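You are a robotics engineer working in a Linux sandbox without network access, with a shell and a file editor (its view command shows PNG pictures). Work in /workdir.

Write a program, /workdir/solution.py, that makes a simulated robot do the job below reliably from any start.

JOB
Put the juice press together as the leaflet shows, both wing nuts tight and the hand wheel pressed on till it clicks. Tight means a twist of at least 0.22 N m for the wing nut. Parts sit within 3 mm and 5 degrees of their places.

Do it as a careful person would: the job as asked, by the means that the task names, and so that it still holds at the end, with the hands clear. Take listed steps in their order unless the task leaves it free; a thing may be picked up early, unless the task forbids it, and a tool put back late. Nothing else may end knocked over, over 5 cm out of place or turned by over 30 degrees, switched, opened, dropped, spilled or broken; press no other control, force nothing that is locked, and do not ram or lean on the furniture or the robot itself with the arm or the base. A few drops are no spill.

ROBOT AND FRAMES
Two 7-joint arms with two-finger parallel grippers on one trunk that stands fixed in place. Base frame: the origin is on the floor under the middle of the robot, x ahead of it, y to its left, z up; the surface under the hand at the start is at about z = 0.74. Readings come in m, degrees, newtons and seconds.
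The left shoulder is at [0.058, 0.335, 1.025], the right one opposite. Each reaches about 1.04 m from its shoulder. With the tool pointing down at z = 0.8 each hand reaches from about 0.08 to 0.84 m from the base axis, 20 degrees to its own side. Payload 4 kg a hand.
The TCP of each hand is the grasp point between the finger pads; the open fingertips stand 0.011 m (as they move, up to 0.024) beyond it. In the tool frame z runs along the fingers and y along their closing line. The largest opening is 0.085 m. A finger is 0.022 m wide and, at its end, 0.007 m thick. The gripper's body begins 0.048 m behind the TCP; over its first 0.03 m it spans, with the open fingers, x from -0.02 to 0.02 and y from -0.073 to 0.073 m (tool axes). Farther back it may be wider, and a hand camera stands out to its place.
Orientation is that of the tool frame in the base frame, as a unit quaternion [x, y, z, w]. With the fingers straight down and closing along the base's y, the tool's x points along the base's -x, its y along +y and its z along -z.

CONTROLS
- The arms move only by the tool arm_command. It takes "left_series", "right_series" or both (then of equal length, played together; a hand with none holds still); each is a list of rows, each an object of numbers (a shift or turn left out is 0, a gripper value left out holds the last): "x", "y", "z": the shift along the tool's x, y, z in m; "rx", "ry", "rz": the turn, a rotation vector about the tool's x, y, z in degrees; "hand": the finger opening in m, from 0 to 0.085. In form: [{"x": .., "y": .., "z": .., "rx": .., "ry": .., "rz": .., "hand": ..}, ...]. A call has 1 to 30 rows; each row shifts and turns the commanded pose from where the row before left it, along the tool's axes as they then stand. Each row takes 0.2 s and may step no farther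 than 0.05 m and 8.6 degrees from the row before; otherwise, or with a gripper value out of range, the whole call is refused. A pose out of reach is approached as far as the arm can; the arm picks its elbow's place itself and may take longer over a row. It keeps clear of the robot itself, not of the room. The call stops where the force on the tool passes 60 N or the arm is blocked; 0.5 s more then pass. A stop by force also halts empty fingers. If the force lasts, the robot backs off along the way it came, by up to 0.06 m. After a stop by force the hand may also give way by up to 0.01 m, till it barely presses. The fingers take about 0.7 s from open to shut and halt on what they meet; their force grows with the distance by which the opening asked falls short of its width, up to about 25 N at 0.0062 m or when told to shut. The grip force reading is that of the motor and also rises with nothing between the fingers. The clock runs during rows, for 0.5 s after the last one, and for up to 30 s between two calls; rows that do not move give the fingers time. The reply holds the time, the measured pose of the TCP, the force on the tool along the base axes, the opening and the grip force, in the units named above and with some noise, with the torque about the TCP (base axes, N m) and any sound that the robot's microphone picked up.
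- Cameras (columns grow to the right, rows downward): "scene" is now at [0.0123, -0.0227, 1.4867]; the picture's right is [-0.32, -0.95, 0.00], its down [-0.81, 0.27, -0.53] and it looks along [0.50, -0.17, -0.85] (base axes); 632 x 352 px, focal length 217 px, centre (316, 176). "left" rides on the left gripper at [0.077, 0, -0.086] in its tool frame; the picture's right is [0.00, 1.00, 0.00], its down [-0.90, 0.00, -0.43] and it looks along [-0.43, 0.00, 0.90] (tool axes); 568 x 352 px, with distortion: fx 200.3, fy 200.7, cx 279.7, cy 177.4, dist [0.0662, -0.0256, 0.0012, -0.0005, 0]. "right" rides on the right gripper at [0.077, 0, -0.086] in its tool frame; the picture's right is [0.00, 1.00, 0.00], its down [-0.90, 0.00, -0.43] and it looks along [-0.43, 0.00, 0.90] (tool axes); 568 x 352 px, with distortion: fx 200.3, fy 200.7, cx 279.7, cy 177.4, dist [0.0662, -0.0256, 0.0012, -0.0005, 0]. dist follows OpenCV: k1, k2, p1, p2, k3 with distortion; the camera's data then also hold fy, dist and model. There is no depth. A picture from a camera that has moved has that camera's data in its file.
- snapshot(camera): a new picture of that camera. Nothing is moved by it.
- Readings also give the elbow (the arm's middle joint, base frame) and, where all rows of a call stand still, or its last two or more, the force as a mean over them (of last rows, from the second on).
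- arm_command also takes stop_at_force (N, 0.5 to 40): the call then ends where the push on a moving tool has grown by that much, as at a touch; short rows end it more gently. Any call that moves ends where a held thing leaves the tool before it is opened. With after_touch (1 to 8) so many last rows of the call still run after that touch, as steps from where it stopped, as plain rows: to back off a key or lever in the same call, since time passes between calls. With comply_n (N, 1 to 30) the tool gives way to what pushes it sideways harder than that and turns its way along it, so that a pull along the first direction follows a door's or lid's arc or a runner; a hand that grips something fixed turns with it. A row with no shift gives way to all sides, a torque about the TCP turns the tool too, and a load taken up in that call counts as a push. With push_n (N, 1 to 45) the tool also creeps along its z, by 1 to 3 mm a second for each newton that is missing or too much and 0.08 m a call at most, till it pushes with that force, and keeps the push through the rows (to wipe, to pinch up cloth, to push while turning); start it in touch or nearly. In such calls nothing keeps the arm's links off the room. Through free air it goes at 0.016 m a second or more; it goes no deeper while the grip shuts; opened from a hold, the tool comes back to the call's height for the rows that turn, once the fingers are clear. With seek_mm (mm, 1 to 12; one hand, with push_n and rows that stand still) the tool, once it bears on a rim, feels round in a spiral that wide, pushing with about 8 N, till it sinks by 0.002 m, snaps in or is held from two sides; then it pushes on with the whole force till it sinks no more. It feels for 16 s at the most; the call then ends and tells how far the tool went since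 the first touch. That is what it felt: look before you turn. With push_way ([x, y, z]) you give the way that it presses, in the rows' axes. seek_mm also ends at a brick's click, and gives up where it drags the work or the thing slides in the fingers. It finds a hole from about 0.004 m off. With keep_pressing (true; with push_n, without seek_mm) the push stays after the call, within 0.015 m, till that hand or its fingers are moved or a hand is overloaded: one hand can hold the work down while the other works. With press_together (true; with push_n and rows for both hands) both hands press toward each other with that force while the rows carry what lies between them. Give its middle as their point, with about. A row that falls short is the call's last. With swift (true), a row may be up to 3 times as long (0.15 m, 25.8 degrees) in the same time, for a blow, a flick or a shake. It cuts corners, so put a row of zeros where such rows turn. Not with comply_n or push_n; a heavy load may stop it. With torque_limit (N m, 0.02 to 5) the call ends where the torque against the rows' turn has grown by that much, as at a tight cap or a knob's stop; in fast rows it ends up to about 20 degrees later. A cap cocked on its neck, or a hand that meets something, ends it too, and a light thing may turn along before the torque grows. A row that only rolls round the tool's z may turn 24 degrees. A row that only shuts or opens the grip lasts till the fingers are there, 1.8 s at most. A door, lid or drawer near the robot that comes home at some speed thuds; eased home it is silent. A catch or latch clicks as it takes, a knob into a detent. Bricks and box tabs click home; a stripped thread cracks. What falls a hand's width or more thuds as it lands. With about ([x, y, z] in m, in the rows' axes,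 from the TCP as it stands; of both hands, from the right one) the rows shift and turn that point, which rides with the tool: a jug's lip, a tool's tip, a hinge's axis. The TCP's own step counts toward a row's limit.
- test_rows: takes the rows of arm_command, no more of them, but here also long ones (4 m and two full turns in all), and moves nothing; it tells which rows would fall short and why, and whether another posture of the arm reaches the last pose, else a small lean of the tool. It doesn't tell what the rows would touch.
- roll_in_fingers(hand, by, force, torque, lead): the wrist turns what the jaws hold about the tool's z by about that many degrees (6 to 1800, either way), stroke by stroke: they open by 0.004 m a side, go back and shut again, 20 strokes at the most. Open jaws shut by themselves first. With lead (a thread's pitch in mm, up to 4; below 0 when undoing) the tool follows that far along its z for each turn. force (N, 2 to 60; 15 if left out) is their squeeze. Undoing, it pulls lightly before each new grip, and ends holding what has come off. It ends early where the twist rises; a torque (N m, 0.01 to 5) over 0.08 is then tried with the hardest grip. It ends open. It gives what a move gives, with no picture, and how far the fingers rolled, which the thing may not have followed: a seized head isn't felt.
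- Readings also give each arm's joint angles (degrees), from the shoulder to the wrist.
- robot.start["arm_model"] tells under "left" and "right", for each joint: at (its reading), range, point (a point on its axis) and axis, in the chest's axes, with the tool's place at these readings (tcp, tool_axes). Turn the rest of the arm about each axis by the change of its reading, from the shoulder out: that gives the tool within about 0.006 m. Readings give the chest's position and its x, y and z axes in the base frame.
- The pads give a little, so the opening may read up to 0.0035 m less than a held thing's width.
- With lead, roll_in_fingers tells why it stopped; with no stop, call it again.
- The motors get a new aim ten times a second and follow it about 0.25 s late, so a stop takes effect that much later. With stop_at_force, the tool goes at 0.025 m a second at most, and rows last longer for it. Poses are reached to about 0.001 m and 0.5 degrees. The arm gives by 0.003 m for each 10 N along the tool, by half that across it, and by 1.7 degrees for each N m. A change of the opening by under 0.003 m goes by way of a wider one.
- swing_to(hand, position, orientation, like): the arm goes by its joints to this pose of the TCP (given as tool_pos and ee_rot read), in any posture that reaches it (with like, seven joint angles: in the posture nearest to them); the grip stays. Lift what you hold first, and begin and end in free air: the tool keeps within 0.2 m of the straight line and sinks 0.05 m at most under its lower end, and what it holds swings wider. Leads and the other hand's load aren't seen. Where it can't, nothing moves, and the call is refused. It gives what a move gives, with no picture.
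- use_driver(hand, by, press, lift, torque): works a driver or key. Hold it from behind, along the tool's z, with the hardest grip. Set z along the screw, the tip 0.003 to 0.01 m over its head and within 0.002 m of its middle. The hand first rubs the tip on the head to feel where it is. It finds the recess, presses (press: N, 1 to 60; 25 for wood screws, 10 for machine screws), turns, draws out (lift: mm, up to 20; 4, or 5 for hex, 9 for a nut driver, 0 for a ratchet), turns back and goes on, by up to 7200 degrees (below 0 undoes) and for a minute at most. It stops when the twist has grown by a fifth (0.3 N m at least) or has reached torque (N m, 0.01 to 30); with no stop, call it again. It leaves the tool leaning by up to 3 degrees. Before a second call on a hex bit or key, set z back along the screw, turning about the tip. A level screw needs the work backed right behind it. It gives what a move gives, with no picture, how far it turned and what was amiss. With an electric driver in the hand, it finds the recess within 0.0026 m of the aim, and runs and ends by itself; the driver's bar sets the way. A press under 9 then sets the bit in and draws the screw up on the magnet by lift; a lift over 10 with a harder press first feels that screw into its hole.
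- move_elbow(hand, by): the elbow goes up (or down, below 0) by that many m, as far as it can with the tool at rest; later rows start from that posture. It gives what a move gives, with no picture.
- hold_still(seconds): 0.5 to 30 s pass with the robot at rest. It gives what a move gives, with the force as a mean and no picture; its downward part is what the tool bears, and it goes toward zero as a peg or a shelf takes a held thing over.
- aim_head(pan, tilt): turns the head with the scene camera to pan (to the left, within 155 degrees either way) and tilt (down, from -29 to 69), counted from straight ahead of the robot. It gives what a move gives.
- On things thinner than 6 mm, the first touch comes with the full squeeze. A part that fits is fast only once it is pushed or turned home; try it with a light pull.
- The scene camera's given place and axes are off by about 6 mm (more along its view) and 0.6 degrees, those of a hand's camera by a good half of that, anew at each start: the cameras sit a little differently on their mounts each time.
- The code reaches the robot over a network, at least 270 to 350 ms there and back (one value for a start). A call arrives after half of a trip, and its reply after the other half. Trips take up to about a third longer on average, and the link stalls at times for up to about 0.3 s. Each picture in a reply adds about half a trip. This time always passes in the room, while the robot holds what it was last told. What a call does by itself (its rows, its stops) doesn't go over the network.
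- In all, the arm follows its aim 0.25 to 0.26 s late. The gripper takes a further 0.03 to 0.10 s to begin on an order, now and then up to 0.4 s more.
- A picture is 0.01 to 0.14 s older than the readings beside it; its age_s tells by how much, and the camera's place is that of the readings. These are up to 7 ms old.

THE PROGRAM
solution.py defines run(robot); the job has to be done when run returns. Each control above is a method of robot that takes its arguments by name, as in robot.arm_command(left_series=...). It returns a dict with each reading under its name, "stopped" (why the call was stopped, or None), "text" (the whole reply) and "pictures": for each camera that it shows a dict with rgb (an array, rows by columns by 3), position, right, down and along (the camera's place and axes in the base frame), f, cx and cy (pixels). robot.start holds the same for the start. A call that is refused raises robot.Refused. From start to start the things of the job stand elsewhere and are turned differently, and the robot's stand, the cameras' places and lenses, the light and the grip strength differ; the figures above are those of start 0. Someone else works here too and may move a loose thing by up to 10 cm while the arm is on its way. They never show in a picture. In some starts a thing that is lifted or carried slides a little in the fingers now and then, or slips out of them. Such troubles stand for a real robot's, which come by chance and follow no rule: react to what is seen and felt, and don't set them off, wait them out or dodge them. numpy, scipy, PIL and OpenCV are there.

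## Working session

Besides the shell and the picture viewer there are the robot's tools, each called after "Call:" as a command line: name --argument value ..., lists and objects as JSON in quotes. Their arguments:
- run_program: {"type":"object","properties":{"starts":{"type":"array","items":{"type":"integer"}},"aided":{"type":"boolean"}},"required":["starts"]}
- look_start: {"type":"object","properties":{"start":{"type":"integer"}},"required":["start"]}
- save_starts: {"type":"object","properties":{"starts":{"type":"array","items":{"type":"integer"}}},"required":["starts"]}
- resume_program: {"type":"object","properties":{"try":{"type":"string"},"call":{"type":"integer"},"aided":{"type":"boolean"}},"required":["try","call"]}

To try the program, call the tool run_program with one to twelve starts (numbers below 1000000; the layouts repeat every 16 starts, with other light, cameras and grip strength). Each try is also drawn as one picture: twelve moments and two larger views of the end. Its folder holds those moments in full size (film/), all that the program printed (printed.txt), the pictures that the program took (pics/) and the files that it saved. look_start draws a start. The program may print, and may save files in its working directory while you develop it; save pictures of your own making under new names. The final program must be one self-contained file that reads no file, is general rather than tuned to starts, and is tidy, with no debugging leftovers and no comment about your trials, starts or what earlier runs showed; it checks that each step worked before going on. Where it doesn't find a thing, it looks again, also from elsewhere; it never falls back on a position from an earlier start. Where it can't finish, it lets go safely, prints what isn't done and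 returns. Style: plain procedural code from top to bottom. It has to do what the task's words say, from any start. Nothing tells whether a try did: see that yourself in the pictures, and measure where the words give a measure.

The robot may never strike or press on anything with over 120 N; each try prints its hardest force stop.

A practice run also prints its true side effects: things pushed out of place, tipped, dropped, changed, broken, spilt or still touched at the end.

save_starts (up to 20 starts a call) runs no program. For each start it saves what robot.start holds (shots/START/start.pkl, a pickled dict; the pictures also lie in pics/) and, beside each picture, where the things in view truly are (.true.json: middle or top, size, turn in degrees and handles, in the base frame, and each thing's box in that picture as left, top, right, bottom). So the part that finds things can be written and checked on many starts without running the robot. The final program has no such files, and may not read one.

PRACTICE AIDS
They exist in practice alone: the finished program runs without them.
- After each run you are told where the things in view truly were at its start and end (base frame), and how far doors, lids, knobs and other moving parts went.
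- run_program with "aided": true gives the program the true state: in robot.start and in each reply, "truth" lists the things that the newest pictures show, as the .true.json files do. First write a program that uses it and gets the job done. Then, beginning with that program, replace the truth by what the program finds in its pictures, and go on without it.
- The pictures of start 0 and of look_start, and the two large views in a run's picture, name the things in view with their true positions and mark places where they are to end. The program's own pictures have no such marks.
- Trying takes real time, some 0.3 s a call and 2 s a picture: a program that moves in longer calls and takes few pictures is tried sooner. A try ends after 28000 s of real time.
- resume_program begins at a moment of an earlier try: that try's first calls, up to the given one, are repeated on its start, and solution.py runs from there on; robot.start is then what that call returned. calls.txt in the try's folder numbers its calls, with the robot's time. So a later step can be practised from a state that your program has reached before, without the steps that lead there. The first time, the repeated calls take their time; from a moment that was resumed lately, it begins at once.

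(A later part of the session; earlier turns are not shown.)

```bash
cd /workdir && cat src/30_find.py
```

```text
# ---------------------------------------------------------------- finding things

def mosaic(pictures, grid):
    """The median of the pictures on a level grid: what stands at that level comes out sharp."""
    layers, shown = map(np.array, zip(*(from_above(picture, grid) for picture in pictures)))
    layers[~shown] = np.inf
    layers.sort(axis=0)
    count = shown.sum(0)[None, ..., None]
    middle = sum(np.take_along_axis(layers, np.maximum(index, 0), 0)[0] for index in ((count - 1) // 2, count // 2)) / 2
    return np.where(count[0] > 0, middle, 1).astype(np.float32)


def ramp(value, zero, one):
    return np.clip((value - zero) / (one - zero), 0, 1)


def likeness(rgb, colour):
    """How well pixels fit a colour's name, from 0 to 1."""
    red, green, blue = np.moveaxis(rgb, -1, 0)
    total = red + green + blue + 0.1
    grey = ramp((rgb.max(-1) - rgb.min(-1)) / total, 0.13, 0.07)
    if colour == 'red':
        return ramp((red - 2 * green + blue) / total, 0.06, 0.18)
    if colour == 'yellow':
        return ramp((green - blue) / total, 0.035, 0.09) * ramp((red - green) / total, 0, 0.025)
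    if colour == 'brass':
        return likeness(rgb, 'yellow') * ramp(green - blue, 0.1, 0.5)
    if colour == 'oak':
        return likeness(rgb, 'yellow') * ramp((red - blue) / total, 0.08, 0.2)
    if colour == 'dark':
        return ramp(total, 2.75, 1.75) * grey
    if colour == 'white':
        return ramp(total, 3.1, 3.55) * grey
    if colour == 'cream':
        return ramp(total + 4 * (red - blue), 3, 4.8) * grey
    return ramp(total, 1.9, 2.3) * grey


def find_table(pictures):
    """Corners of the table top."""
    grid = ground((0.6, 0), (0.55, 1.0), 0.005, TABLE)
    shown = np.any([project(picture, grid)[1] for picture in pictures], axis=0)
    grey = (shown & (likeness(mosaic(pictures, grid), 'grey') > 0.5)).astype(np.uint8)
    _, labels, stats, _ = cv2.connectedComponentsWithStats(cv2.morphologyEx(grey, cv2.MORPH_OPEN, np.ones((5, 5))))
    top = grid[labels == 1 + stats[1:, cv2.CC_STAT_AREA].argmax()]
    return cv2.convexHull(top[:, :2].astype(np.float32))[:, 0]


def painted(outlines, corner, cell, size):
    """A mask of outlines on a grid that begins at this corner."""
    mask = np.zeros(size, np.uint8)
    for points in outlines:
        solid = cv2.contourArea(points.astype(np.float32), oriented=True) > 0
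        cv2.fillPoly(mask, [((points - corner)[:, ::-1] / cell * 16).round().astype(np.int32)], int(solid), shift=4)
    return mask


def spots(kind, pictures, known, centre, reach, floor):
    """Places, off the known things, where the pictures have this kind of thing's patch of colour; the best first."""
    shape = SHAPES[kind]
    size = max(np.linalg.norm(outline(solid), axis=1).max() for solid in shape.patch)
    cell = float(np.clip(size / 16, 0.0015, 0.004))
    grid = ground(centre, np.add(reach, size), cell, floor + shape.level)
    image = likeness(mosaic(pictures, grid), shape.colour)
    taken = [placed(outline(solid), thing.place) for thing in known for solid in SHAPES[thing.kind].bulk
             if thing.place[3] + solid[5] < floor + 0.065 and thing.place[3] + solid[6] > floor]
    table = painted([now.table], grid[0, 0, :2], cell, image.shape)
    free = table > painted(taken, grid[0, 0, :2], cell, image.shape)
    backdrop = np.maximum(image, 1 - cv2.erode(table, np.ones((3, 3))))
    band = int(np.clip(0.6 * size, 0.007, 0.02) / cell)
    half = int(size / cell) + band + 1
    boxy = any(solid[2] for solid in shape.patch)
    best, yaws = np.zeros((2, *image.shape))
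    for yaw in range(0, shape.period, 4) if boxy else [0]:
        inside, unsure = (painted([placed(outline(solid), (0, 0, yaw)) for solid in solids], -half * cell, cell,
                                  (2 * half + 1,) * 2) for solids in (shape.patch, shape.others if boxy else []))
        near, far = (cv2.dilate(inside, cv2.getStructuringElement(cv2.MORPH_ELLIPSE, (2 * n + 1,) * 2)) for n in (1, band))
        around = far > near | unsure
        score = (cv2.filter2D(image, -1, inside / inside.sum()) - cv2.filter2D(backdrop, -1, around / around.sum())) * free
        yaws[score > best] = yaw
        best = np.maximum(best, score)
    peaks = (best == cv2.dilate(best, np.ones((half | 1,) * 2))) & (best > 0.08)
    return sorted(((score, standing(point, yaw, floor)) for score, point, yaw in zip(best[peaks], grid[peaks], yaws[peaks])),
                  key=lambda spot: -spot[0])


def resampled(loop, spacing):
    """Evenly spaced points round a closed line."""
    loop = np.vstack([loop, loop[:1]])
    way = np.r_[0, np.cumsum(np.linalg.norm(np.diff(loop, axis=0), axis=1))]
    stops = np.linspace(0, way[-1], max(int(way[-1] / spacing), 12), endpoint=False)
    return np.stack([np.interp(stops, way, column) for column in loop.T], 1)


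def contour(solid, eye, spacing):
    """The line round a solid as an eye sees it; of a hole, the foot of its far side and the top of its near side."""
    if solid[4] < 0:
        corners = outline(solid)
        return resampled(np.c_[corners, np.where(((corners - solid[:2]) * (eye[:2] - corners)).sum(1) < 0, *solid[5:])], spacing)
    corners = corners_of(solid)
    sight = corners.mean(0) - eye
    across = np.cross([1, 1e-3, 0], sight)
    flat = (corners - eye) @ np.c_[np.cross(sight, across), across, sight]
    return resampled(corners[cv2.convexHull(np.float32(flat[:, :2] / flat[:, 2:]), returnPoints=False)[:, 0]], spacing)


def silhouette(picture, shape, place):
    """Points of a thing's outline against its background, with their pixels and outward normals."""
    eye = (camera_of(picture)[0] - place[[0, 1, 3]]) @ attitude(place)
    spacing = 2 * np.linalg.norm(picture.position - [*place[:2], place[3]]) / picture.fx
    cover = np.zeros(picture.rgb.shape[:2], np.uint8)
    found = []
    for solid in shape.seen + shape.others:
        points = contour(solid, eye, spacing)
        pixels, shown = visible(picture, in_room(points, place))
        cv2.fillPoly(cover, [np.clip(pixels, -2000, 2000).round().astype(np.int32)], int(solid[4] >= 0))
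        if solid in shape.seen:
            normal = (np.roll(pixels, -1, 0) - np.roll(pixels, 1, 0))[:, ::-1] * [-1, 1]
            found.append(np.c_[points, pixels, normal / (np.linalg.norm(normal, axis=1)[:, None] + 1e-9)][shown])
    found = np.vstack(found)
    found = found[at(cover, found[:, 3:5] + 2.2 * found[:, 5:]) == 0]
    return found[:, :3], found[:, 3:5], found[:, 5:]


def edges(picture, shape, place, reach):
    """For each point of the outline the strongest edge nearby: its pixel, weight and distance.
    Against a thing of like colour any change of brightness counts."""
    points, pixels, normal = silhouette(picture, shape, place)
    steps = np.arange(-reach - 1.5, reach + 1.6, 0.5)
    probes = pixels[:, None] + steps[:, None] * normal[:, None]
    on_its_like = at(picture.alike, pixels + 3 * normal)[:, None]
    drops = []
    for tint in TINTS[shape.tint] + (TINTS['any'][:2] if on_its_like.any() else []):
        if tint not in picture.tinted:
            picture.tinted[tint] = cv2.GaussianBlur(picture.rgb @ np.float32(tint), None, 0.7)
        profile = map_coordinates(picture.tinted[tint], [probes[..., 1], probes[..., 0]], order=1, mode='nearest')
        drops.append((profile[:, :-4] - profile[:, 4:]) * (tint in TINTS[shape.tint] or on_its_like))
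    drop, steps = np.max(drops, axis=0), steps[2:-2]
    best = 1 + (drop * np.exp(-0.5 * (steps / reach) ** 2))[:, 1:-1].argmax(1)
    before, peak, after = (drop[np.arange(len(best)), best + k] for k in (-1, 0, 1))
    offset = steps[best] + 0.5 * np.clip(0.5 * (after - before) / np.maximum(2 * peak - before - after, 1e-6), -1, 1)
    return Record(picture=picture, points=points, pixels=pixels + offset[:, None] * normal, normal=normal,
                  weight=ramp(peak, 0.015, 0.08), offset=offset)


def misfit(match, place, mount=None):
    return ((project(match.picture, in_room(match.points, place), mount)[0] - match.pixels) * match.normal).sum(1)


def agreement(pictures, shape, place, reach=2):
    """The share of the outline that lies on an edge of the pictures."""
    matches = [edges(picture, shape, place, reach) for picture in pictures]
    hits = np.concatenate([match.weight * ramp(abs(match.offset) / reach, 0.9, 0.3) for match in matches])
    return hits.sum() / (len(hits) + 3)


def colouring(pictures, shape, place):
    """How well the pictures have the thing's colour just within the outline of its patch, also where no known thing
    accounts for it."""
    values = [(0, 0)]
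    for picture in pictures:
        _, pixels, normal = silhouette(picture, Record(seen=shape.patch, others=[]), place)
        inside = pixels - 2 * normal
        like = likeness(at(picture.rgb, inside), shape.colour)
        values.extend(zip(like, like * (1 - at(picture.alike, inside))))
    share, fresh_share = np.mean(values, axis=0)
    return ramp(share, 0.15, 0.55) * ramp(fresh_share, -0.06, 0.06)


def fit(pictures, shape, place, reaches=(5, 3, 2), free=3):
    """Change the first so many numbers of a place until the thing's outline lies on the edges in the pictures."""
    scale = np.diag([0.001, 0.001, 1, 0.001, 1, 1])[:free]
    for reach in reaches:
        matches = [edges(picture, shape, place, reach) for picture in pictures]

        def errors(change):
            return np.concatenate([match.weight * misfit(match, place + change @ scale) for match in matches]
                                  + [0.03 * change])

        place = place + least_squares(errors, np.zeros(len(scale)), loss='cauchy', f_scale=0.25 * reach,
                                      max_nfev=6).x @ scale
    return place


def showing(pictures, point, count=6):
    """The nearest of the pictures that show a point and its close surroundings."""
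    points = point + 0.02 * np.r_[np.eye(3), -np.eye(3)[:2]]
    return sorted((picture for picture in pictures if project(picture, points)[1].all()),
                  key=lambda picture: np.linalg.norm(picture.position - points[2]))[:count]


def matched(kind, pictures, place):
    """The place of a loose thing that stands about here, turned any way."""
    shape = SHAPES[kind]
    for reach in (5, 3):
        turns = [place + [0, 0, yaw, 0, 0, 0] for yaw in range(0, shape.period or 1, 4 if kind == 'press head' else 12)]
        place = max(turns, key=lambda turned: agreement(pictures[:3], shape, turned, reach + 1))
        place = fit(pictures, shape, place, (reach, reach - 1))
    return place


def find(kind, pictures, known, centre, reach):
    """The place where both colour and outline fit this kind of thing best, and how well, from 0 to 1."""
    best, pictures = (0, None), usable(pictures, kind)
    for colour_score, place in spots(kind, pictures, known, centre, reach, TABLE)[:8]:
        near = showing(pictures, place[[0, 1, 3]])
        if near and np.sqrt(colour_score) > best[0]:
            place = matched(kind, near, place)
            score = np.sqrt(colour_score) * agreement(near, SHAPES[kind], place)
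            if score > best[0] and all(np.linalg.norm(thing.place[:2] - place[:2]) > 0.016 for thing in known):
                best = score, place
    return best


def guesses(kind, pictures, known, centre, reach):
    """For the best spots of a fallen thing's colour, at any level, groups of places in which it may lie there."""
    for floor in TABLE + np.array([0, 0.012, 0.03, 0.045, 0.128]):
        found = spots(kind, pictures, known, centre, reach, floor)[:8 if floor == TABLE else 2]
        for (_, spot), tip in product(found, [(0, 0), *LYING[kind]]):
            yield [tipped(kind, spot, yaw, tip) for yaw in range(0, 360 if any(tip) else SHAPES[kind].period or 1, 15)]


def summits(values, grid, count):
    """The points of a grid at the highest peaks of its values."""
    values = gaussian_filter(values, 0.8)
    peaks = (values == maximum_filter(values, 5)) & (values > 0.5)
    return grid[peaks][values[peaks].argsort()[::-1][:count]]


def stave_guesses(pictures, centre, reach):
    """Groups of places in which a stave would fill space that the pictures show as wood of no known thing,
    or would lie between the rows of the rack."""
    cell = 0.005
    grid = np.stack([ground(centre, reach, cell, z) for z in TABLE + np.arange(-0.007, 0.17, cell)], 2)
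    votes = np.zeros(grid.shape[:3])
    for picture in pictures:
        pixels, shown = visible(picture, grid)
        votes += shown * at(likeness(picture.rgb, 'oak') * (2 - picture.alike) - 1, pixels)
    votes[..., :2] = -len(pictures)
    tips = np.array([tip for tip in product(range(-90, 91, 9), repeat=2) if np.hypot(*tip) < 95])
    lengthwise = Rotation.from_rotvec(np.pad(tips, ((0, 0), (0, 1))), degrees=True).apply(UP)
    bars = []
    for seed in summits(np.maximum(votes, -1), grid, 30):
        points = seed + np.arange(-0.095, 0.096, cell)[:, None, None] * lengthwise
        along = map_coordinates(votes, np.moveaxis(points - grid[0, 0, 0], -1, 0) / cell, order=1, cval=-len(pictures))
        sums = np.array([along[first:first + 20].sum(0) for first in range(20)])
        first, index = np.unravel_index(sums.argmax(), sums.shape)
        bars.append((sums.max(), points[first, index] - cell / 2 * lengthwise[index], tips[index]))
    for _, foot, tip in sorted(bars, key=lambda bar: -bar[0])[:10]:
        yield [np.array([*foot[:2], yaw, foot[2], *placed(tip, (0, 0, -yaw))]) for yaw in range(0, 180, 15)]
    for foot in summits(np.maximum(votes[..., 4:23].sum(2), -5), grid[:, :, 4], 6):
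        yield [standing(foot[:2] + aside, yaw, TABLE + BOARD_TOP) for yaw in range(0, 180, 20)
               for aside in product((-0.005, 0, 0.005), repeat=2)]
    for x, (tip, yaw) in product((-0.05, 0, 0.05), (((90, 0), 90), ((0, 90), 0))):
        spots_across = [standing(placed((x, y), now.rack.place), 0, TABLE + BOARD_TOP) for y in (-0.012, -0.004, 0.004, 0.012)]
        yield [tipped('stave', spot, now.rack.place[2] + yaw + turn, tip) for spot in spots_across for turn in range(-16, 17, 8)]


def laid_down(place):
    """The nearest place in which a stave rests on the table: on edge, flat or on end."""
    frame = attitude(place)
    tip, level_axis, yaw = [((0, 90), 2, 0), ((90, 0), 2, 90), ((0, 0), 0, 0)][abs(frame[2]).argmax()]
    return tipped('stave', standing(middle_of('stave', place), 0, TABLE), bearing(frame[:, level_axis]) + yaw, tip)


def refined(kind, shape, pictures, start):
    """Fitted places near a start, each with the trust that it earns: most where the thing rests on a level floor."""
    free = fit(pictures, shape, start, (7, 5, 3, 2), 6)
    yield 0.85, free
    if tuple(start[4:]) in [(0, 0), *LYING[kind]]:
        yield 1, fit(pictures, shape, start, (4, 2))
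    if kind == 'stave':
        yield 1, fit(pictures, shape, laid_down(free), (4, 2))
        slid = [np.insert(in_room(slide * UP, free), [2, 3, 3], free[[2, 4, 5]]) for slide in np.arange(-0.03, 0.031, 0.003)]
        yield 0.85, fit(pictures, shape, max(slid, key=lambda place: agreement(pictures, shape, place, 3)), (4, 2), 6)


def support(kind, place, known):
    """How well a thing would rest here, from 0 to 1: not in the air, not sunk in, not in the place of its like."""
    if any(np.linalg.norm((middle_of(kind, thing.place) - middle_of(kind, place)) * [1, 1, 0.3]) < 0.015
           for thing in known if thing.kind == kind):
        return 0
    points, axis = hull_of(kind, place), in_room(np.linspace(0, top_of(kind) * UP, 11), place)
    room, lowest = room_round(points, pillars(known)).min(), points[:, 2].min() - TABLE
    sunk = np.mean(room_round(axis, pillars(thing for thing in known if thing.kind in ('rack', 'stave'))) < 0.002)
    return ramp(min(room, lowest), 0.012, 0.004) * ramp(lowest, -0.008, -0.003) * ramp(sunk, 0.55, 0.3)


def find_fallen(kind, pictures, known, centre, reach, likely):
    """Like find, for a thing that may lie any way and on top of others, or stand at one of some likely places."""
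    shape = SHAPES.get('fallen ' + kind, SHAPES[kind])
    rough, pictures = [], usable(pictures, kind)
    mark(pictures, known, kind)
    groups = stave_guesses(pictures, centre, reach) if kind == 'stave' else guesses(kind, pictures, known, centre, reach)
    for places in chain(([place] for place in likely), groups):
        near = showing(pictures, middle_of(kind, places[0]))
        if len(near) > 1:
            for place in sorted(places, key=lambda place: -agreement(near[:4], shape, place, 5))[:2]:
                place = fit(near[:4], shape, place, (7, 4))
                rough.append((agreement(near, shape, place, 3) * (0.3 + colouring(near, shape, place))
                              * (1 + support(kind, place, known)), place))
    best, tried = (0, None), []
    for _, start in sorted(rough, key=lambda one: -one[0]):
        middle = middle_of(kind, start)
        if len(tried) == 24 or sum(np.linalg.norm(other - middle) < 0.025 for other in tried) > 5:
            continue
        tried.append(middle)
        for trust, place in refined(kind, shape, showing(pictures, middle, 8) or pictures, start):
            seen = showing(pictures, middle_of(kind, place), 8)
            if seen:
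                score = (trust * ramp(len(seen), -1, 3) * agreement(seen, shape, place) * colouring(seen, shape, place)
                         * support(kind, place, known))
                best = max(best, (score, place), key=lambda one: one[0])
    return best


def calibrate(pictures, fixtures):
    """Fit the places of the fixed things and the mounts of both hand cameras to all the pictures at once."""
    units = np.array([0.001, 0.001, 0.001, 0.1, 0.1, 0.1, 0.001, 0.001])
    for reach in (8, 5, 3, 2, 2):
        matches = [(index, edges(picture, shape, thing.place, reach))
                   for index, (thing, shape) in enumerate(fixtures) for picture in pictures]

        def unpacked(values):
            mounts = dict(zip(HANDS, values[:16].reshape(2, 8) * units))
            return mounts, [thing.place + np.r_[change * [0.001, 0.001, 0.1], 0, 0, 0]
                            for (thing, _), change in zip(fixtures, values[16:].reshape(-1, 3))]

        def errors(values):
            mounts, places = unpacked(values)
            return np.concatenate([match.weight * misfit(match, places[index], mounts[match.picture.hand])
                                   for index, match in matches] + [0.15 * values[:16]])

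        start = np.concatenate([now.mount[hand] / units for hand in HANDS] + [np.zeros(3 * len(fixtures))])
        now.mount, places = unpacked(least_squares(errors, start, loss='cauchy', f_scale=0.2 * reach, max_nfev=6).x)
        for (thing, _), place in zip(fixtures, places):
            thing.place = place
```

```bash
cd /workdir && cat src/40_plan.py src/50_look.py
```

```text
# ---------------------------------------------------------------- planning

def grip_of(span, opening, pinch, deep, step=15, yaw=0, off=(0, 0)):
    """A way to hold a thing. The fingers, opened this far, close on a span at the pinch height, this far off the
    thing's middle, and reach deep below it. They close at the yaw to the thing's y, or whole steps further round."""
    return Record(span=span, opening=opening, pinch=pinch, deep=deep, step=step, yaw=yaw, off=off)


GRIPS = {
    'drain plate': [grip_of(0.0216, 0.042, 0.019, 0.010)],
    'strainer': [grip_of(0.014, 0.032, 0.028, 0.006)],
    'stave': [grip_of(0.010, 0.022, 0.087, 0.012, 180), grip_of(0.024, 0.0325, 0.091, 0.010, 180, yaw=90)],
    'hoop': [grip_of(0.022, 0.038, 0.009, 0.007, off=(0, y)) for y in (-0.0625, 0.0625)],
    'press head': [grip_of(0.026, 0.045, 0.078, 0.010, 180)],
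    'wing nut': [grip_of(0.0185, 0.032, 0.006, 0.0045, 180)] + [
        grip_of(0.004, 0.016, 0.012, 0.007, 180, off=(x, 0)) for x in (-0.0235, 0.0235)],
    'hand wheel': [grip_of(0.0516, 0.066, 0.018, 0.009, 60)],
}
FALLEN_GRIPS = dict(GRIPS, **{
    'strainer': [grip_of(0.030, 0.046, 0.017, 0.009)],
    'stave': [grip_of(span, span + 0.011, pinch, 0.009, 180, yaw) for span, yaw in ((0.010, 0), (0.024, 90))
              for pinch in (0.085, 0.07, 0.05)],
    'wing nut': [grip_of(0.0185, 0.032, 0.006, 0.006, 180), grip_of(0.040, 0.054, 0.014, 0.009, 180, yaw=90)],
    'hand wheel': [grip_of(0.0503, 0.066, 0.02, 0.009)],
    'press head': [*GRIPS['press head'], grip_of(0.013, 0.035, 0.045, 0.009, 180, yaw=90)],
})
LEANS = (0, -8, 8, -16, 16, -24, 24, -32, 32)
TRUNK = np.array([0, 0, 1, 0, 0, 0, 0.15, 2.0])
CRUISE, LOW = 0.845, 0.745


def fingertip(opening):
    """How far the fingertips stand beyond the TCP."""
    return np.sqrt(0.057 ** 2 - (opening / 2 - 0.005) ** 2) - 0.0325


def lowest_finger(opening, lean):
    """The height of the fingertips' lowest corner over the TCP."""
    return -direction(np.abs(lean)) @ [fingertip(opening), 0.011]


def hand_balls(opening):
    """Balls (x, y, z, radius) in the tool's frame that cover the hand."""
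    tip, half = fingertip(opening), opening / 2
    finger = [(x, half + 0.0035, tip - back, 0.0035) for x in (-0.0075, 0, 0.0075) for back in (0.0035, 0.018, 0.033)]
    finger += [(0, half + 0.016, tip - 0.051, 0.014)] + [(0, 0.043 + 0.12 * opening, z, 0.02) for z in (-0.06, -0.08)]
    side = finger + [(-0.047, 0.008, -0.095, 0.017), (0.05, 0.02, -0.165, 0.036)]
    body = [(0, 0, z, 0.042) for z in np.arange(-0.09, -0.32, -0.036)] + [(0.082, 0, -0.097, 0.03), (-0.042, 0, -0.13, 0.022)]
    return np.vstack([side, np.multiply(side, [1, -1, 1, 1]), body])


def load_balls(kind, place, pose):
    """Points all over a thing, in the frame of the tool that holds it."""
    return np.insert((hull_of(kind, place) - pose[:3]) @ axes(pose), 3, 0, 1)


def others_than(thing):
    return [other for other in now.things if other is not thing]


def obstacles(without=None):
    return np.vstack([pillars(others_than(without)), TRUNK])


def spread(poses, balls, rows):
    """Level gap between each ball at each pose and each pillar, and the height of the balls' middles."""
    poses = np.atleast_2d(poses)
    middles = poses[:, None, :3] + np.einsum('nij,bj->nbi', axes(poses), balls[:, :3])
    return beside(middles, rows), middles[..., 2]


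def clearance(poses, balls, rows):
    """The least room that the balls have at each pose. Fingertips and loads may be down on the table."""
    level, height = spread(poses, balls, rows)
    over = height[..., None] - rows[:, 7]
    room = (np.hypot(np.maximum(level, 0), np.maximum(over, 0)) + np.minimum(np.maximum(level, over), 0)).min(-1)
    return (np.where(balls[:, 3] > 0.01, np.minimum(room, height - TABLE), room) - balls[:, 3]).min(-1)


def raised(poses, balls, rows, margin, floor=TABLE):
    """The poses, lifted where needed so that the balls keep a margin over the pillars and the floor."""
    level, height = spread(poses, balls, rows)
    tops = np.maximum(np.where(level < balls[:, 3, None] + margin, rows[:, 7], 0).max(-1), floor)
    lift = np.maximum((tops + balls[:, 3] + margin - height).max(-1), 0)
    return poses + np.outer(lift, [0, 0, 1, 0, 0]).reshape(np.shape(poses))


def routes(hand, start, goal, balls, rows, floor):
    """Paths that rise where they must, cross over the obstacles and the floor and sink again, all within reach."""
    least = min(0, spare_reach(hand, start)[0]) - 0.002
    for detour in [(0, 0)] + [size * direction(angle) for size in (0.06, 0.14) for angle in range(0, 360, 45)]:
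        via = (start + goal) / 2 + [*detour, 0, 0, 0]
        path = np.vstack([start, line(start, via), line(via, goal)])
        need = raised(path * [1, 1, 0, 1, 1], balls, rows, 0.018, floor)[:, 2]
        need = np.maximum(need, np.maximum(np.r_[need[1:], 0], np.r_[0, need[:-1]]))
        need = np.minimum(np.maximum.accumulate(need), np.maximum.accumulate(need[::-1])[::-1])
        path[:, 2] = np.maximum(path[:, 2] if floor > LOW else min(start[2], goal[2]), need)
        corners = np.vstack([start, path, goal])
        path = np.vstack([line(*pair, 0.045) for pair in zip(corners, corners[1:]) if abs(pair[1] - pair[0]).max() > 1e-6] or [goal])
        if spare_reach(hand, path).min() > least:
            yield path


def route(hand, start, goal, balls, rows):
    """A path for the hand, well above the table if it can reach that; None if there is none."""
    return next(chain.from_iterable(routes(hand, start, goal, balls, rows, floor) for floor in (CRUISE, LOW)), None)


def low_route(hand, start, goal, balls, rows):
    """The path on which a load stays lowest, so that it would not fall far; None if there is none."""
    def height_by_length(path):
        return np.linalg.norm(np.diff(path[:, :3], axis=0), axis=1) @ (path[1:, 2] - TABLE)

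    return min(routes(hand, start, goal, balls, rows, LOW), key=height_by_length, default=None)


def holds(hand, place, grip, lean, step):
    """The poses in which a hand holds a thing at this place."""
    poses = np.zeros((360 // step, 5))
    poses[:, 3], poses[:, 4] = place[2] + grip.yaw + np.arange(0, 360, step), lean
    upright, sideways = direction(abs(lean))
    past_pinch = (grip.deep - 0.011 * sideways) / upright
    pinched = place[[0, 1, 3]] + grip.pinch * UP + axes(poses * [1, 1, 1, 1, 0]) @ [*grip.off, 0]
    poses[:, :3] = pinched - axes(poses)[..., 2] * (fingertip(grip.span) - past_pinch)
    return unwound(hand, poses)


def awkwardness(hand, poses, grip, rows):
    """What each pose costs in room, reach and turn of the wrist; infinite where it can't be had."""
    spare = np.minimum(spare_reach(hand, poses), spare_reach(hand, poses + [0, 0, 0.05, 0, 0]))
    room = np.full(len(poses), -1.0)
    if spare.max() > 0:
        room[spare > 0] = clearance(poses[spare > 0], hand_balls(grip.opening), rows)
    roll = poses[:, 3] - bearing(shoulder_to_wrist(hand, poses)) - 180
    cost = 4 * ramp(room, 0.012, 0) ** 2 + 2 * ramp(spare, 0.04, 0) ** 2 + (roll / 180) ** 2 + (poses[:, 4] / 20) ** 2
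    cost += sum(3 * (abs(poses - failed) < [0.01, 0.01, 0.01, 20, 6]).all(1) for failed in now.failed)
    return np.where(room > 0.001, cost, np.inf)


def easiest(hand, place, grip, lean, step, rows):
    """The two easiest holds, with their costs."""
    poses = holds(hand, place, grip, lean, step)
    costs = awkwardness(hand, poses, grip, rows)
    return [(costs[index], poses[index]) for index in costs.argsort()[:2] if costs[index] < np.inf]


def direct(things, target):
    """The easiest way to take one of these like things straight to the target, or None.
    A nut that is to be screwed on has to be held by its boss, with the tool along its axis."""
    kind = things[0].kind
    screwed = kind == 'wing nut' and target[3] > TABLE
    any_yaw = kind in ('wing nut', 'hand wheel')
    around = [obstacles(thing) for thing in things]
    ways = []
    for hand, grip, lean in product(HANDS, GRIPS[kind][:1 if screwed else None], (0,) if screwed else LEANS):
        puts = easiest(hand, target, grip, lean, 15 if any_yaw else grip.step, around[0])
        for thing, rows in zip(things, around) if puts else ():
            for (pick_cost, pick), (put_cost, put) in product(easiest(hand, thing.place, grip, lean, grip.step, rows), puts):
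                ways.append(Record(cost=pick_cost + put_cost + grip.yaw / 90, thing=thing, hand=hand, grip=grip,
                                   pick=pick, put=put, lean=lean, target=target, rows=rows))
    for way in sorted(ways, key=lambda way: way.cost)[:40]:
        way.load = load_balls(kind, way.thing.place, way.pick)
        if route(way.hand, way.pick, way.put, np.vstack([hand_balls(way.grip.opening), way.load]), way.rows) is not None:
            return way
    return None


def slot_places():
    return [standing(placed(slot, now.rack.place), now.rack.place[2], TABLE + BOARD_TOP) for slot in SLOTS]


def free_points(rows, near):
    """Points of the table with room round them; the nearest first."""
    points = [point for point in ground((0.5, -0.1), (0.25, 0.65), 0.05, TABLE).reshape(-1, 3)
              if cv2.pointPolygonTest(now.table, tuple(point[:2]), True) > 0.09 and beside(point, rows).min() > 0.06]
    return sorted(points, key=lambda point: np.linalg.norm(point[:2] - near[:2]))


def resting_places(thing):
    """Free places where a thing can be set down on its way; the nearest first."""
    if thing.kind == 'stave':
        return [place for place in sorted(slot_places(), key=lambda place: np.linalg.norm(place[:2] - thing.place[:2]))
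                if all(np.linalg.norm(other.place[:2] - place[:2]) > 0.015 for other in now.things if other.kind == 'stave')]
    rows = obstacles(thing)
    places = [standing(point, thing.place[2], TABLE) for point in free_points(rows, thing.place)]
    return [place for place in places if beside(hull_of(thing.kind, place), rows).min() > 0.03]


def resting_pose(way, start):
    """The easiest pose that puts the held thing on a free part of the table, or None."""
    balls = np.vstack([hand_balls(way.grip.opening), way.load])
    poses = np.array([[*point, yaw, way.lean] for point in free_points(way.rows, start)[:40] for yaw in range(0, 360, 30)])
    if not len(poses):
        return None
    poses[:, :2] -= (axes(poses) @ way.load[:, :3].mean(0))[:, :2]
    poses[:, 2] -= min((way.load[:, :3] @ axes(poses[0])[2]).min(), lowest_finger(way.grip.span, way.lean) - 0.002)
    poses = unwound(way.hand, poses)
    costs = awkwardness(way.hand, poses, way.grip, way.rows) + 4 * np.linalg.norm(poses[:, :2] - start[:2], axis=1)
    for index in costs.argsort()[:min(12, np.isfinite(costs).sum())]:
        if (clearance(poses[index], way.load, way.rows)[0] > 0.02
                and route(way.hand, start, poses[index], balls, way.rows) is not None):
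            return poses[index]
    return None


def fallen_holds(thing, grip, rows):
    """Poses that hold a fallen thing with the fingertips off the floor, each with the turn that would set it upright."""
    frame, middle = attitude(thing.place), middle_of(thing.kind, thing.place)
    for end, spin in product((1, -1) if thing.kind == 'stave' else (1,), range(0, 360, grip.step)):
        closing, axis = frame[:, :2] @ direction(spin + grip.yaw + 90), end * frame[:, 2]
        if abs(closing[2]) < (0.5 if grip.step == 180 else 0.135):
            yaw = bearing(closing) - 90
            pinched = middle + axis * (grip.pinch - top_of(thing.kind) / 2) + frame[:, :2] @ placed(grip.off, (0, 0, spin))
            poses = np.array([[*pinched, yaw, lean] for lean in range(-60, 40, 15)])
            poses[:, :3] -= axes(poses)[..., 2] * (fingertip(grip.span) - grip.deep)
            fingers = np.vstack([balls[balls[:, 3] < 0.01] for balls in (hand_balls(grip.span), hand_balls(grip.opening))])
            floor = np.vstack([rows[rows[:, 7] < pinched[2] - 0.003], TRUNK])
            yield raised(poses, fingers, floor, 0.0025), np.degrees(np.arctan2(axis[:2] @ direction(yaw), axis[2]))


def off_the_table(way):
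    """Whether the hand, at the way's lean, stays clear of the table when its load stands on it."""
    balls, up = hand_balls(way.grip.opening), axes([0, 0, 0, 0, way.lean])[2]
    return (balls[:, :3] @ up - balls[:, 3])[balls[:, 3] > 0.01].min() > (way.load[:, :3] @ up).min() + 0.003


def righting(thing):
    """The easiest way to set a fallen thing on the table: upright, or as nearly so as a hand can turn it at once."""
    rows, ways = obstacles(thing), []
    for hand, grip in product(HANDS, FALLEN_GRIPS[thing.kind]):
        for poses, tip in fallen_holds(thing, grip, rows):
            poses = unwound(hand, poses)
            costs = awkwardness(hand, poses, grip, rows) + 40 * abs(grip.pinch - 0.07)
            costs[clearance(poses, hand_balls(grip.span), rows) < 0.0015] = np.inf
            for cost, pose in zip(costs[costs < np.inf], poses[costs < np.inf]):
                load = load_balls(thing.kind, thing.place, pose)
                for lean in (pose[4] + tip, pose[4], *(() if thing.kind == 'stave' else (-60, -45, -30, 30, 45))):
                    tilt = abs(wrap(pose[4] + tip - lean))
                    ways.append(Record(cost=cost + (lean / 30) ** 2 + min((tilt / 10) ** 2, 15 + tilt / 5), thing=thing, hand=hand,
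                                       grip=grip, pick=pose, lean=lean, target=None, rows=rows, load=load))
    ways = [way for way in sorted(ways, key=lambda way: way.cost) if -100 < way.lean < 65 and off_the_table(way)]
    return next((way for way in ways[:30] if resting_pose(way, way.pick) is not None), None)


def pushing(thing):
    """The best way to push a thing that lies on the table into the open with the shut fingers, or None."""
    rows, points, middle = obstacles(thing), hull_of(thing.kind, thing.place), middle_of(thing.kind, thing.place)
    tall = rows[rows[:, 7] > TABLE + 0.07]

    def tightness(step):
        return (np.mean(ramp(room_round(points + step, rows), 0.012, -0.004))
                + 0.3 * ramp(beside(middle + step, tall).min(), 0.1, 0.03))

    grip, ways = grip_of(0, 0, 0, 0), []
    for size, angle in product((0.025, 0.05), range(0, 360, 20)):
        ahead = np.r_[direction(angle), 0]
        step = size * ahead
        if (tightness(step / 3) > tightness(0) + 0.03 or tightness(step) > tightness(0) - 0.03
                or cv2.pointPolygonTest(now.table, tuple((middle + step)[:2]), True) < 0.06):
            continue
        in_line = points[abs((points - middle) @ np.cross(UP, ahead)) < 0.016]
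        spot = middle + (((in_line - middle) @ ahead).min() - 0.018) * ahead
        poses = np.array([[*spot, yaw, lean] for yaw in range(0, 360, 15) for lean in (0, -15, 15, -30, 30, -45)])
        poses[:, :3] -= axes(poses)[..., 2] * fingertip(0)
        poses[:, 2] = TABLE + 0.003 - lowest_finger(0, poses[:, 4])
        step += 0.008 * ahead
        for hand in HANDS:
            poses = unwound(hand, poses)
            costs = awkwardness(hand, poses, grip, obstacles())
            costs += sum(awkwardness(hand, poses + [*part * step, 0, 0], grip, rows) for part in (0.5, 1)) / 2
            ways.append(Record(cost=costs.min() + 30 * tightness(step), thing=thing, hand=hand, grip=grip,
                               pick=poses[costs.argmin()], step=step, target=None, rows=rows))
    return min((way for way in ways if way.cost < np.inf), key=lambda way: way.cost, default=None)


def free_of(thing, target):
    """Whether another thing of the same kind has room at the target."""
    return room_round(hull_of(thing.kind, target), pillars([thing])).min() > 0.004


def unblocking(fallen, target):
    """A way to take off a stave that keeps the hand from a fallen one: on to the target, or back to the rack."""
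    def distance(place):
        return np.linalg.norm(place[:2] - middle_of('stave', fallen.place)[:2])

    everything = now.things
    close_by = [thing for thing in others_than(fallen) if thing.kind == 'stave' and distance(thing.place) < 0.12]
    now.things = [thing for thing in everything if all(thing is not stave for stave in close_by)]
    helps = righting(fallen)
    now.things = everything
    if helps:
        balls = hand_balls(helps.grip.opening)
        for stave in sorted(close_by, key=lambda stave: clearance(helps.pick, balls, pillars([stave]))[0]):
            aside = [place for place in resting_places(stave) if distance(place) > 0.12]
            for place in [target] if free_of(fallen, target) and not stave.step else aside[:8]:
                way = not tip_of(stave.place) and direct([stave], place)
                if way:
                    return way
    return None


def by_stages(things, target):
    """The easiest next move towards the target: straight there, or else to a place from where it is easier."""
    best = direct(things, target)
    bar = best.cost - 1.5 if best else np.inf
    for thing in things if bar > 1.5 else ():
        for place in resting_places(thing)[:25]:
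            first = direct([thing], place)
            if first and first.cost < bar:
                stand, thing.place = thing.place, place
                onward = direct([thing], target)
                thing.place = stand
                if onward and onward.cost < bar:
                    best, bar = first, max(first.cost, onward.cost) - 0.5
    return best


def plan(things, target):
    """The next move with one of these like things. One that has gone astray comes first, unless no hand gets at it yet."""
    urgent = [thing for thing in things if tip_of(thing.place)] or [thing for thing in things if thing.just_seen] or things
    first = urgent[0]
    rest = [thing for thing in things if thing is not first and not tip_of(thing.place)]
    way = (not tip_of(first.place) and by_stages(urgent, target) or righting(first)
           or first.kind == 'stave' and unblocking(first, target) or pushing(first)
           or rest and free_of(first, target) and by_stages(rest, target))
    if not way:
        raise Trouble(f'no hand can get at the {first.kind}')
    return way


# ---------------------------------------------------------------- going about and looking

SURVEY = {'right': [(0.36, -0.45), (0.58, -0.42), (0.56, -0.14), (0.36, -0.14)],
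          'left': [(0.36, 0.42), (0.58, 0.36), (0.56, 0.1), (0.36, 0.1)]}
WHOLE_TABLE = (0.58, -0.1), (0.42, 0.8)
SURE = {'hoop': 0.35, 'press head': 0.3, 'drain plate': 0.25, 'hand wheel': 0.4, 'wing nut': 0.25, 'strainer': 0.55}


def lifted(pose, height):
    return pose + [0, 0, height, 0, 0]


def travel(hand, pose, opening, way):
    balls = np.vstack([hand_balls(way.grip.opening), way.load] if way else [hand_balls(opening), hand_balls(width(hand))])
    path = (low_route if way else route)(hand, pose_of(hand), unwound(hand, pose), balls, obstacles(way and way.thing))
    arrived = path is not None and follow(hand, path, opening)
    if way and not holding(way):
        raise Lost
    return arrived


def wound_up(hand):
    """Whether the shoulder has turned far away from the elbow-up posture."""
    return abs(now.reply[hand + '_joint angles'][0] - posture(hand, pose_of(hand))[0][0, 0]) > 55


def go(hand, pose, opening, way=None):
    """Take a hand over everything to a pose, with the other one out of the way; tells whether it got there.
    With a way, it carries its thing. An arm that winds itself up is set right by its joints."""
    if now.out not in (None, hand) and not go(now.out, PARK[now.out], OPEN):
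        raise Trouble(f'the {now.out} hand does not get out of the way')
    now.out = hand
    if travel(hand, pose, opening, way) and (way or not wound_up(hand)):
        return True
    if not travel(hand, PARK[hand], opening, way):
        shift(hand, max(1.15 - pose_of(hand)[2], 0) * UP)
    if pose_of(hand)[2] > 1.05:
        swing(hand, PARK[hand])
    return travel(hand, pose, opening, way)


def view(hand, point, roll, lean, height):
    """A picture of a point, from as near to the wanted pose as the hand can reach."""
    outward = bearing(point[:2] - SHOULDER[hand][:2])
    pose = np.array([0, 0, height, outward + 180 + roll, lean])
    camera, sight = axes(pose) @ CAMERA_PLACE, axes(pose) @ [-0.28, 0, 0.96]
    pose[:2] = (point - camera - sight * (point[2] - height - camera[2]) / sight[2])[:2]
    poses = unwound(hand, pose - np.outer(np.arange(0, 0.5, 0.01), [*direction(outward), 0, 0, 0]))
    poses = raised(poses, hand_balls(OPEN), obstacles(), 0.03)
    within = poses[(spare_reach(hand, poses) > 0.008) & (poses[:, 0] > 0.2)]
    if len(within):
        go(hand, within[0], OPEN)
    return look(hand)


def survey():
    """Pictures of the whole table from high up."""
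    pictures = []
    for hand in HANDS:
        for x, y in SURVEY[hand]:
            go(hand, np.array([x, y, 1.13, 180, -22]), OPEN)
            pictures.append(look(hand))
    return pictures


def rack_views():
    point = np.r_[now.rack.place[:2], TABLE + 0.05]
    return [view('left', point, roll, lean, 1.0) for roll, lean in ((-70, 0), (0, -20), (80, 0))]


def add_thing(kind, place):
    now.things.append(Record(kind=kind, place=place, step=None, just_seen=False))
    return now.things[-1]


def find_fixture(kind, pictures):
    for least in (0.4, 0.3):
        found = [spot for some in (pictures, usable(pictures, kind)) for spot in spots(kind, some, now.things, *WHOLE_TABLE, TABLE)]
        score, place = max(found, key=lambda spot: spot[0], default=(0, None))
        if score > least:
            return add_thing(kind, place)
        pictures += survey()
    raise Trouble(f'the {kind} is not to be seen')


def take_stock():
    """Find the fixed things, set the cameras right by them, and find the loose parts."""
    for hand in HANDS:
        swing(hand, PARK[hand])
    pictures = survey()
    now.table = find_table(pictures)
    now.base = find_fixture('base', pictures)
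    find_fixture('leaflet', pictures)
    now.rack = find_fixture('rack', pictures)
    base, rack = (np.r_[thing.place[:2], TABLE + 0.05] for thing in (now.base, now.rack))
    pictures += rack_views()
    for roll, lean in ((140, 0), (70, 0), (0, -25), (-70, 0), (-140, 0)):
        pictures.append(view('left', base, roll, lean, 1.0))
    for point, roll, lean in ((base, -140, 0), (base, -70, -20), (base, 0, 0), (base, 70, -20), (base, 140, 0), (rack, 70, 0),
                              (rack, 0, -25)):
        pictures.append(view('right', point, roll, lean, 1.0))
    calibrate(pictures, [(now.base, SHAPES['base']), (now.rack, rack_with(SLOTS))])
    if agreement(pictures, SHAPES['base'], now.base.place) < 0.6:
        raise Trouble('the base is not seen clearly enough')
    for place in slot_places():
        add_thing('stave', place)
    for kind in ('hoop', 'press head', 'drain plate', 'hand wheel', 'wing nut', 'wing nut', 'strainer'):
        score, place = find(kind, pictures, now.things, *WHOLE_TABLE)
        if score < SURE[kind]:
            score, place = find(kind, survey(), now.things, *WHOLE_TABLE)
        thing = add_thing(kind, standing(base, 0, TABLE) if place is None else place)
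        if score < SURE[kind] and not look_for(thing, middle_of(kind, thing.place), []):
            raise Trouble(f'the {kind} is not to be seen')


def still_there(hand, thing):
    """Look at a part from close by and correct its place."""
    score, place = find(thing.kind, [look(hand)], others_than(thing), thing.place[:2], 0.012)
    if score < 0.25 or np.linalg.norm(place[:2] - thing.place[:2]) > 0.02:
        return False
    thing.place = place
    return True


def check_rack():
    """The rack stands loose: see where it is now, and with it the staves in it. Gives the pictures of it."""
    standing_in = {index: thing for index, slot in enumerate(slot_places()) for thing in now.things
                   if np.array_equal(thing.place, slot)}
    pictures, shape, old = rack_views(), rack_with([SLOTS[index] for index in standing_in]), now.rack.place
    known = [thing for thing in others_than(now.rack) if thing.kind != 'stave']
    starts = [standing(spot, old[2] + wrap(spot[2] - old[2], 180), TABLE)
              for _, spot in spots('rack', pictures, known, old[:2], 0.11, TABLE)[:2]]
    fits = [fit(pictures, shape, start, (8, 5, 3, 2)) for start in (old, *starts)]
    place = max(fits, key=lambda place: agreement(pictures, shape, place))
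    if agreement(pictures, shape, place) > agreement(pictures, shape, old) + 0.05:
        now.rack.place = place
        for index, thing in standing_in.items():
            thing.place = slot_places()[index]
    return pictures


def look_for(thing, point, likely):
    """Find a part again, however it lies: round this point first, then on the whole table, and last from all sides.
    Tells whether it was found; if not, it is no longer among the known things."""
    kind, others = thing.kind, others_than(thing)
    pictures = check_rack() if kind == 'stave' else []
    likely = [*likely, thing.place, *(resting_places(thing) if kind == 'stave' else ())]
    surveyed = False
    for turn in (0, 22, -22, 11, -11):
        hand = min(HANDS, key=lambda hand: dazzled(hand, kind) + abs(point[1] - SHOULDER[hand][1] - 0.02))
        pictures += [view(hand, point, roll + turn, 18, 0.91) for roll in (-135, -45, 45, 135)]
        score, place = find_fallen(kind, pictures, others, point[:2], 0.25, likely)
        close = score > 0.3 and np.linalg.norm((middle_of(kind, place) - point)[:2]) < 0.05
        if close and (surveyed or score > 0.6):
            thing.place, thing.just_seen = place if tip_of(place) > 3 else standing(place, *place[2:4]), True
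            return True
        if close or score < 0.3:
            if surveyed:
                break
            pictures += survey()
            surveyed = True
            score, place = find_fallen(kind, pictures, others, *WHOLE_TABLE, likely)
            if place is None:
                break
        point, likely = middle_of(kind, place), [*likely, place]
    now.things = others
    return False
```

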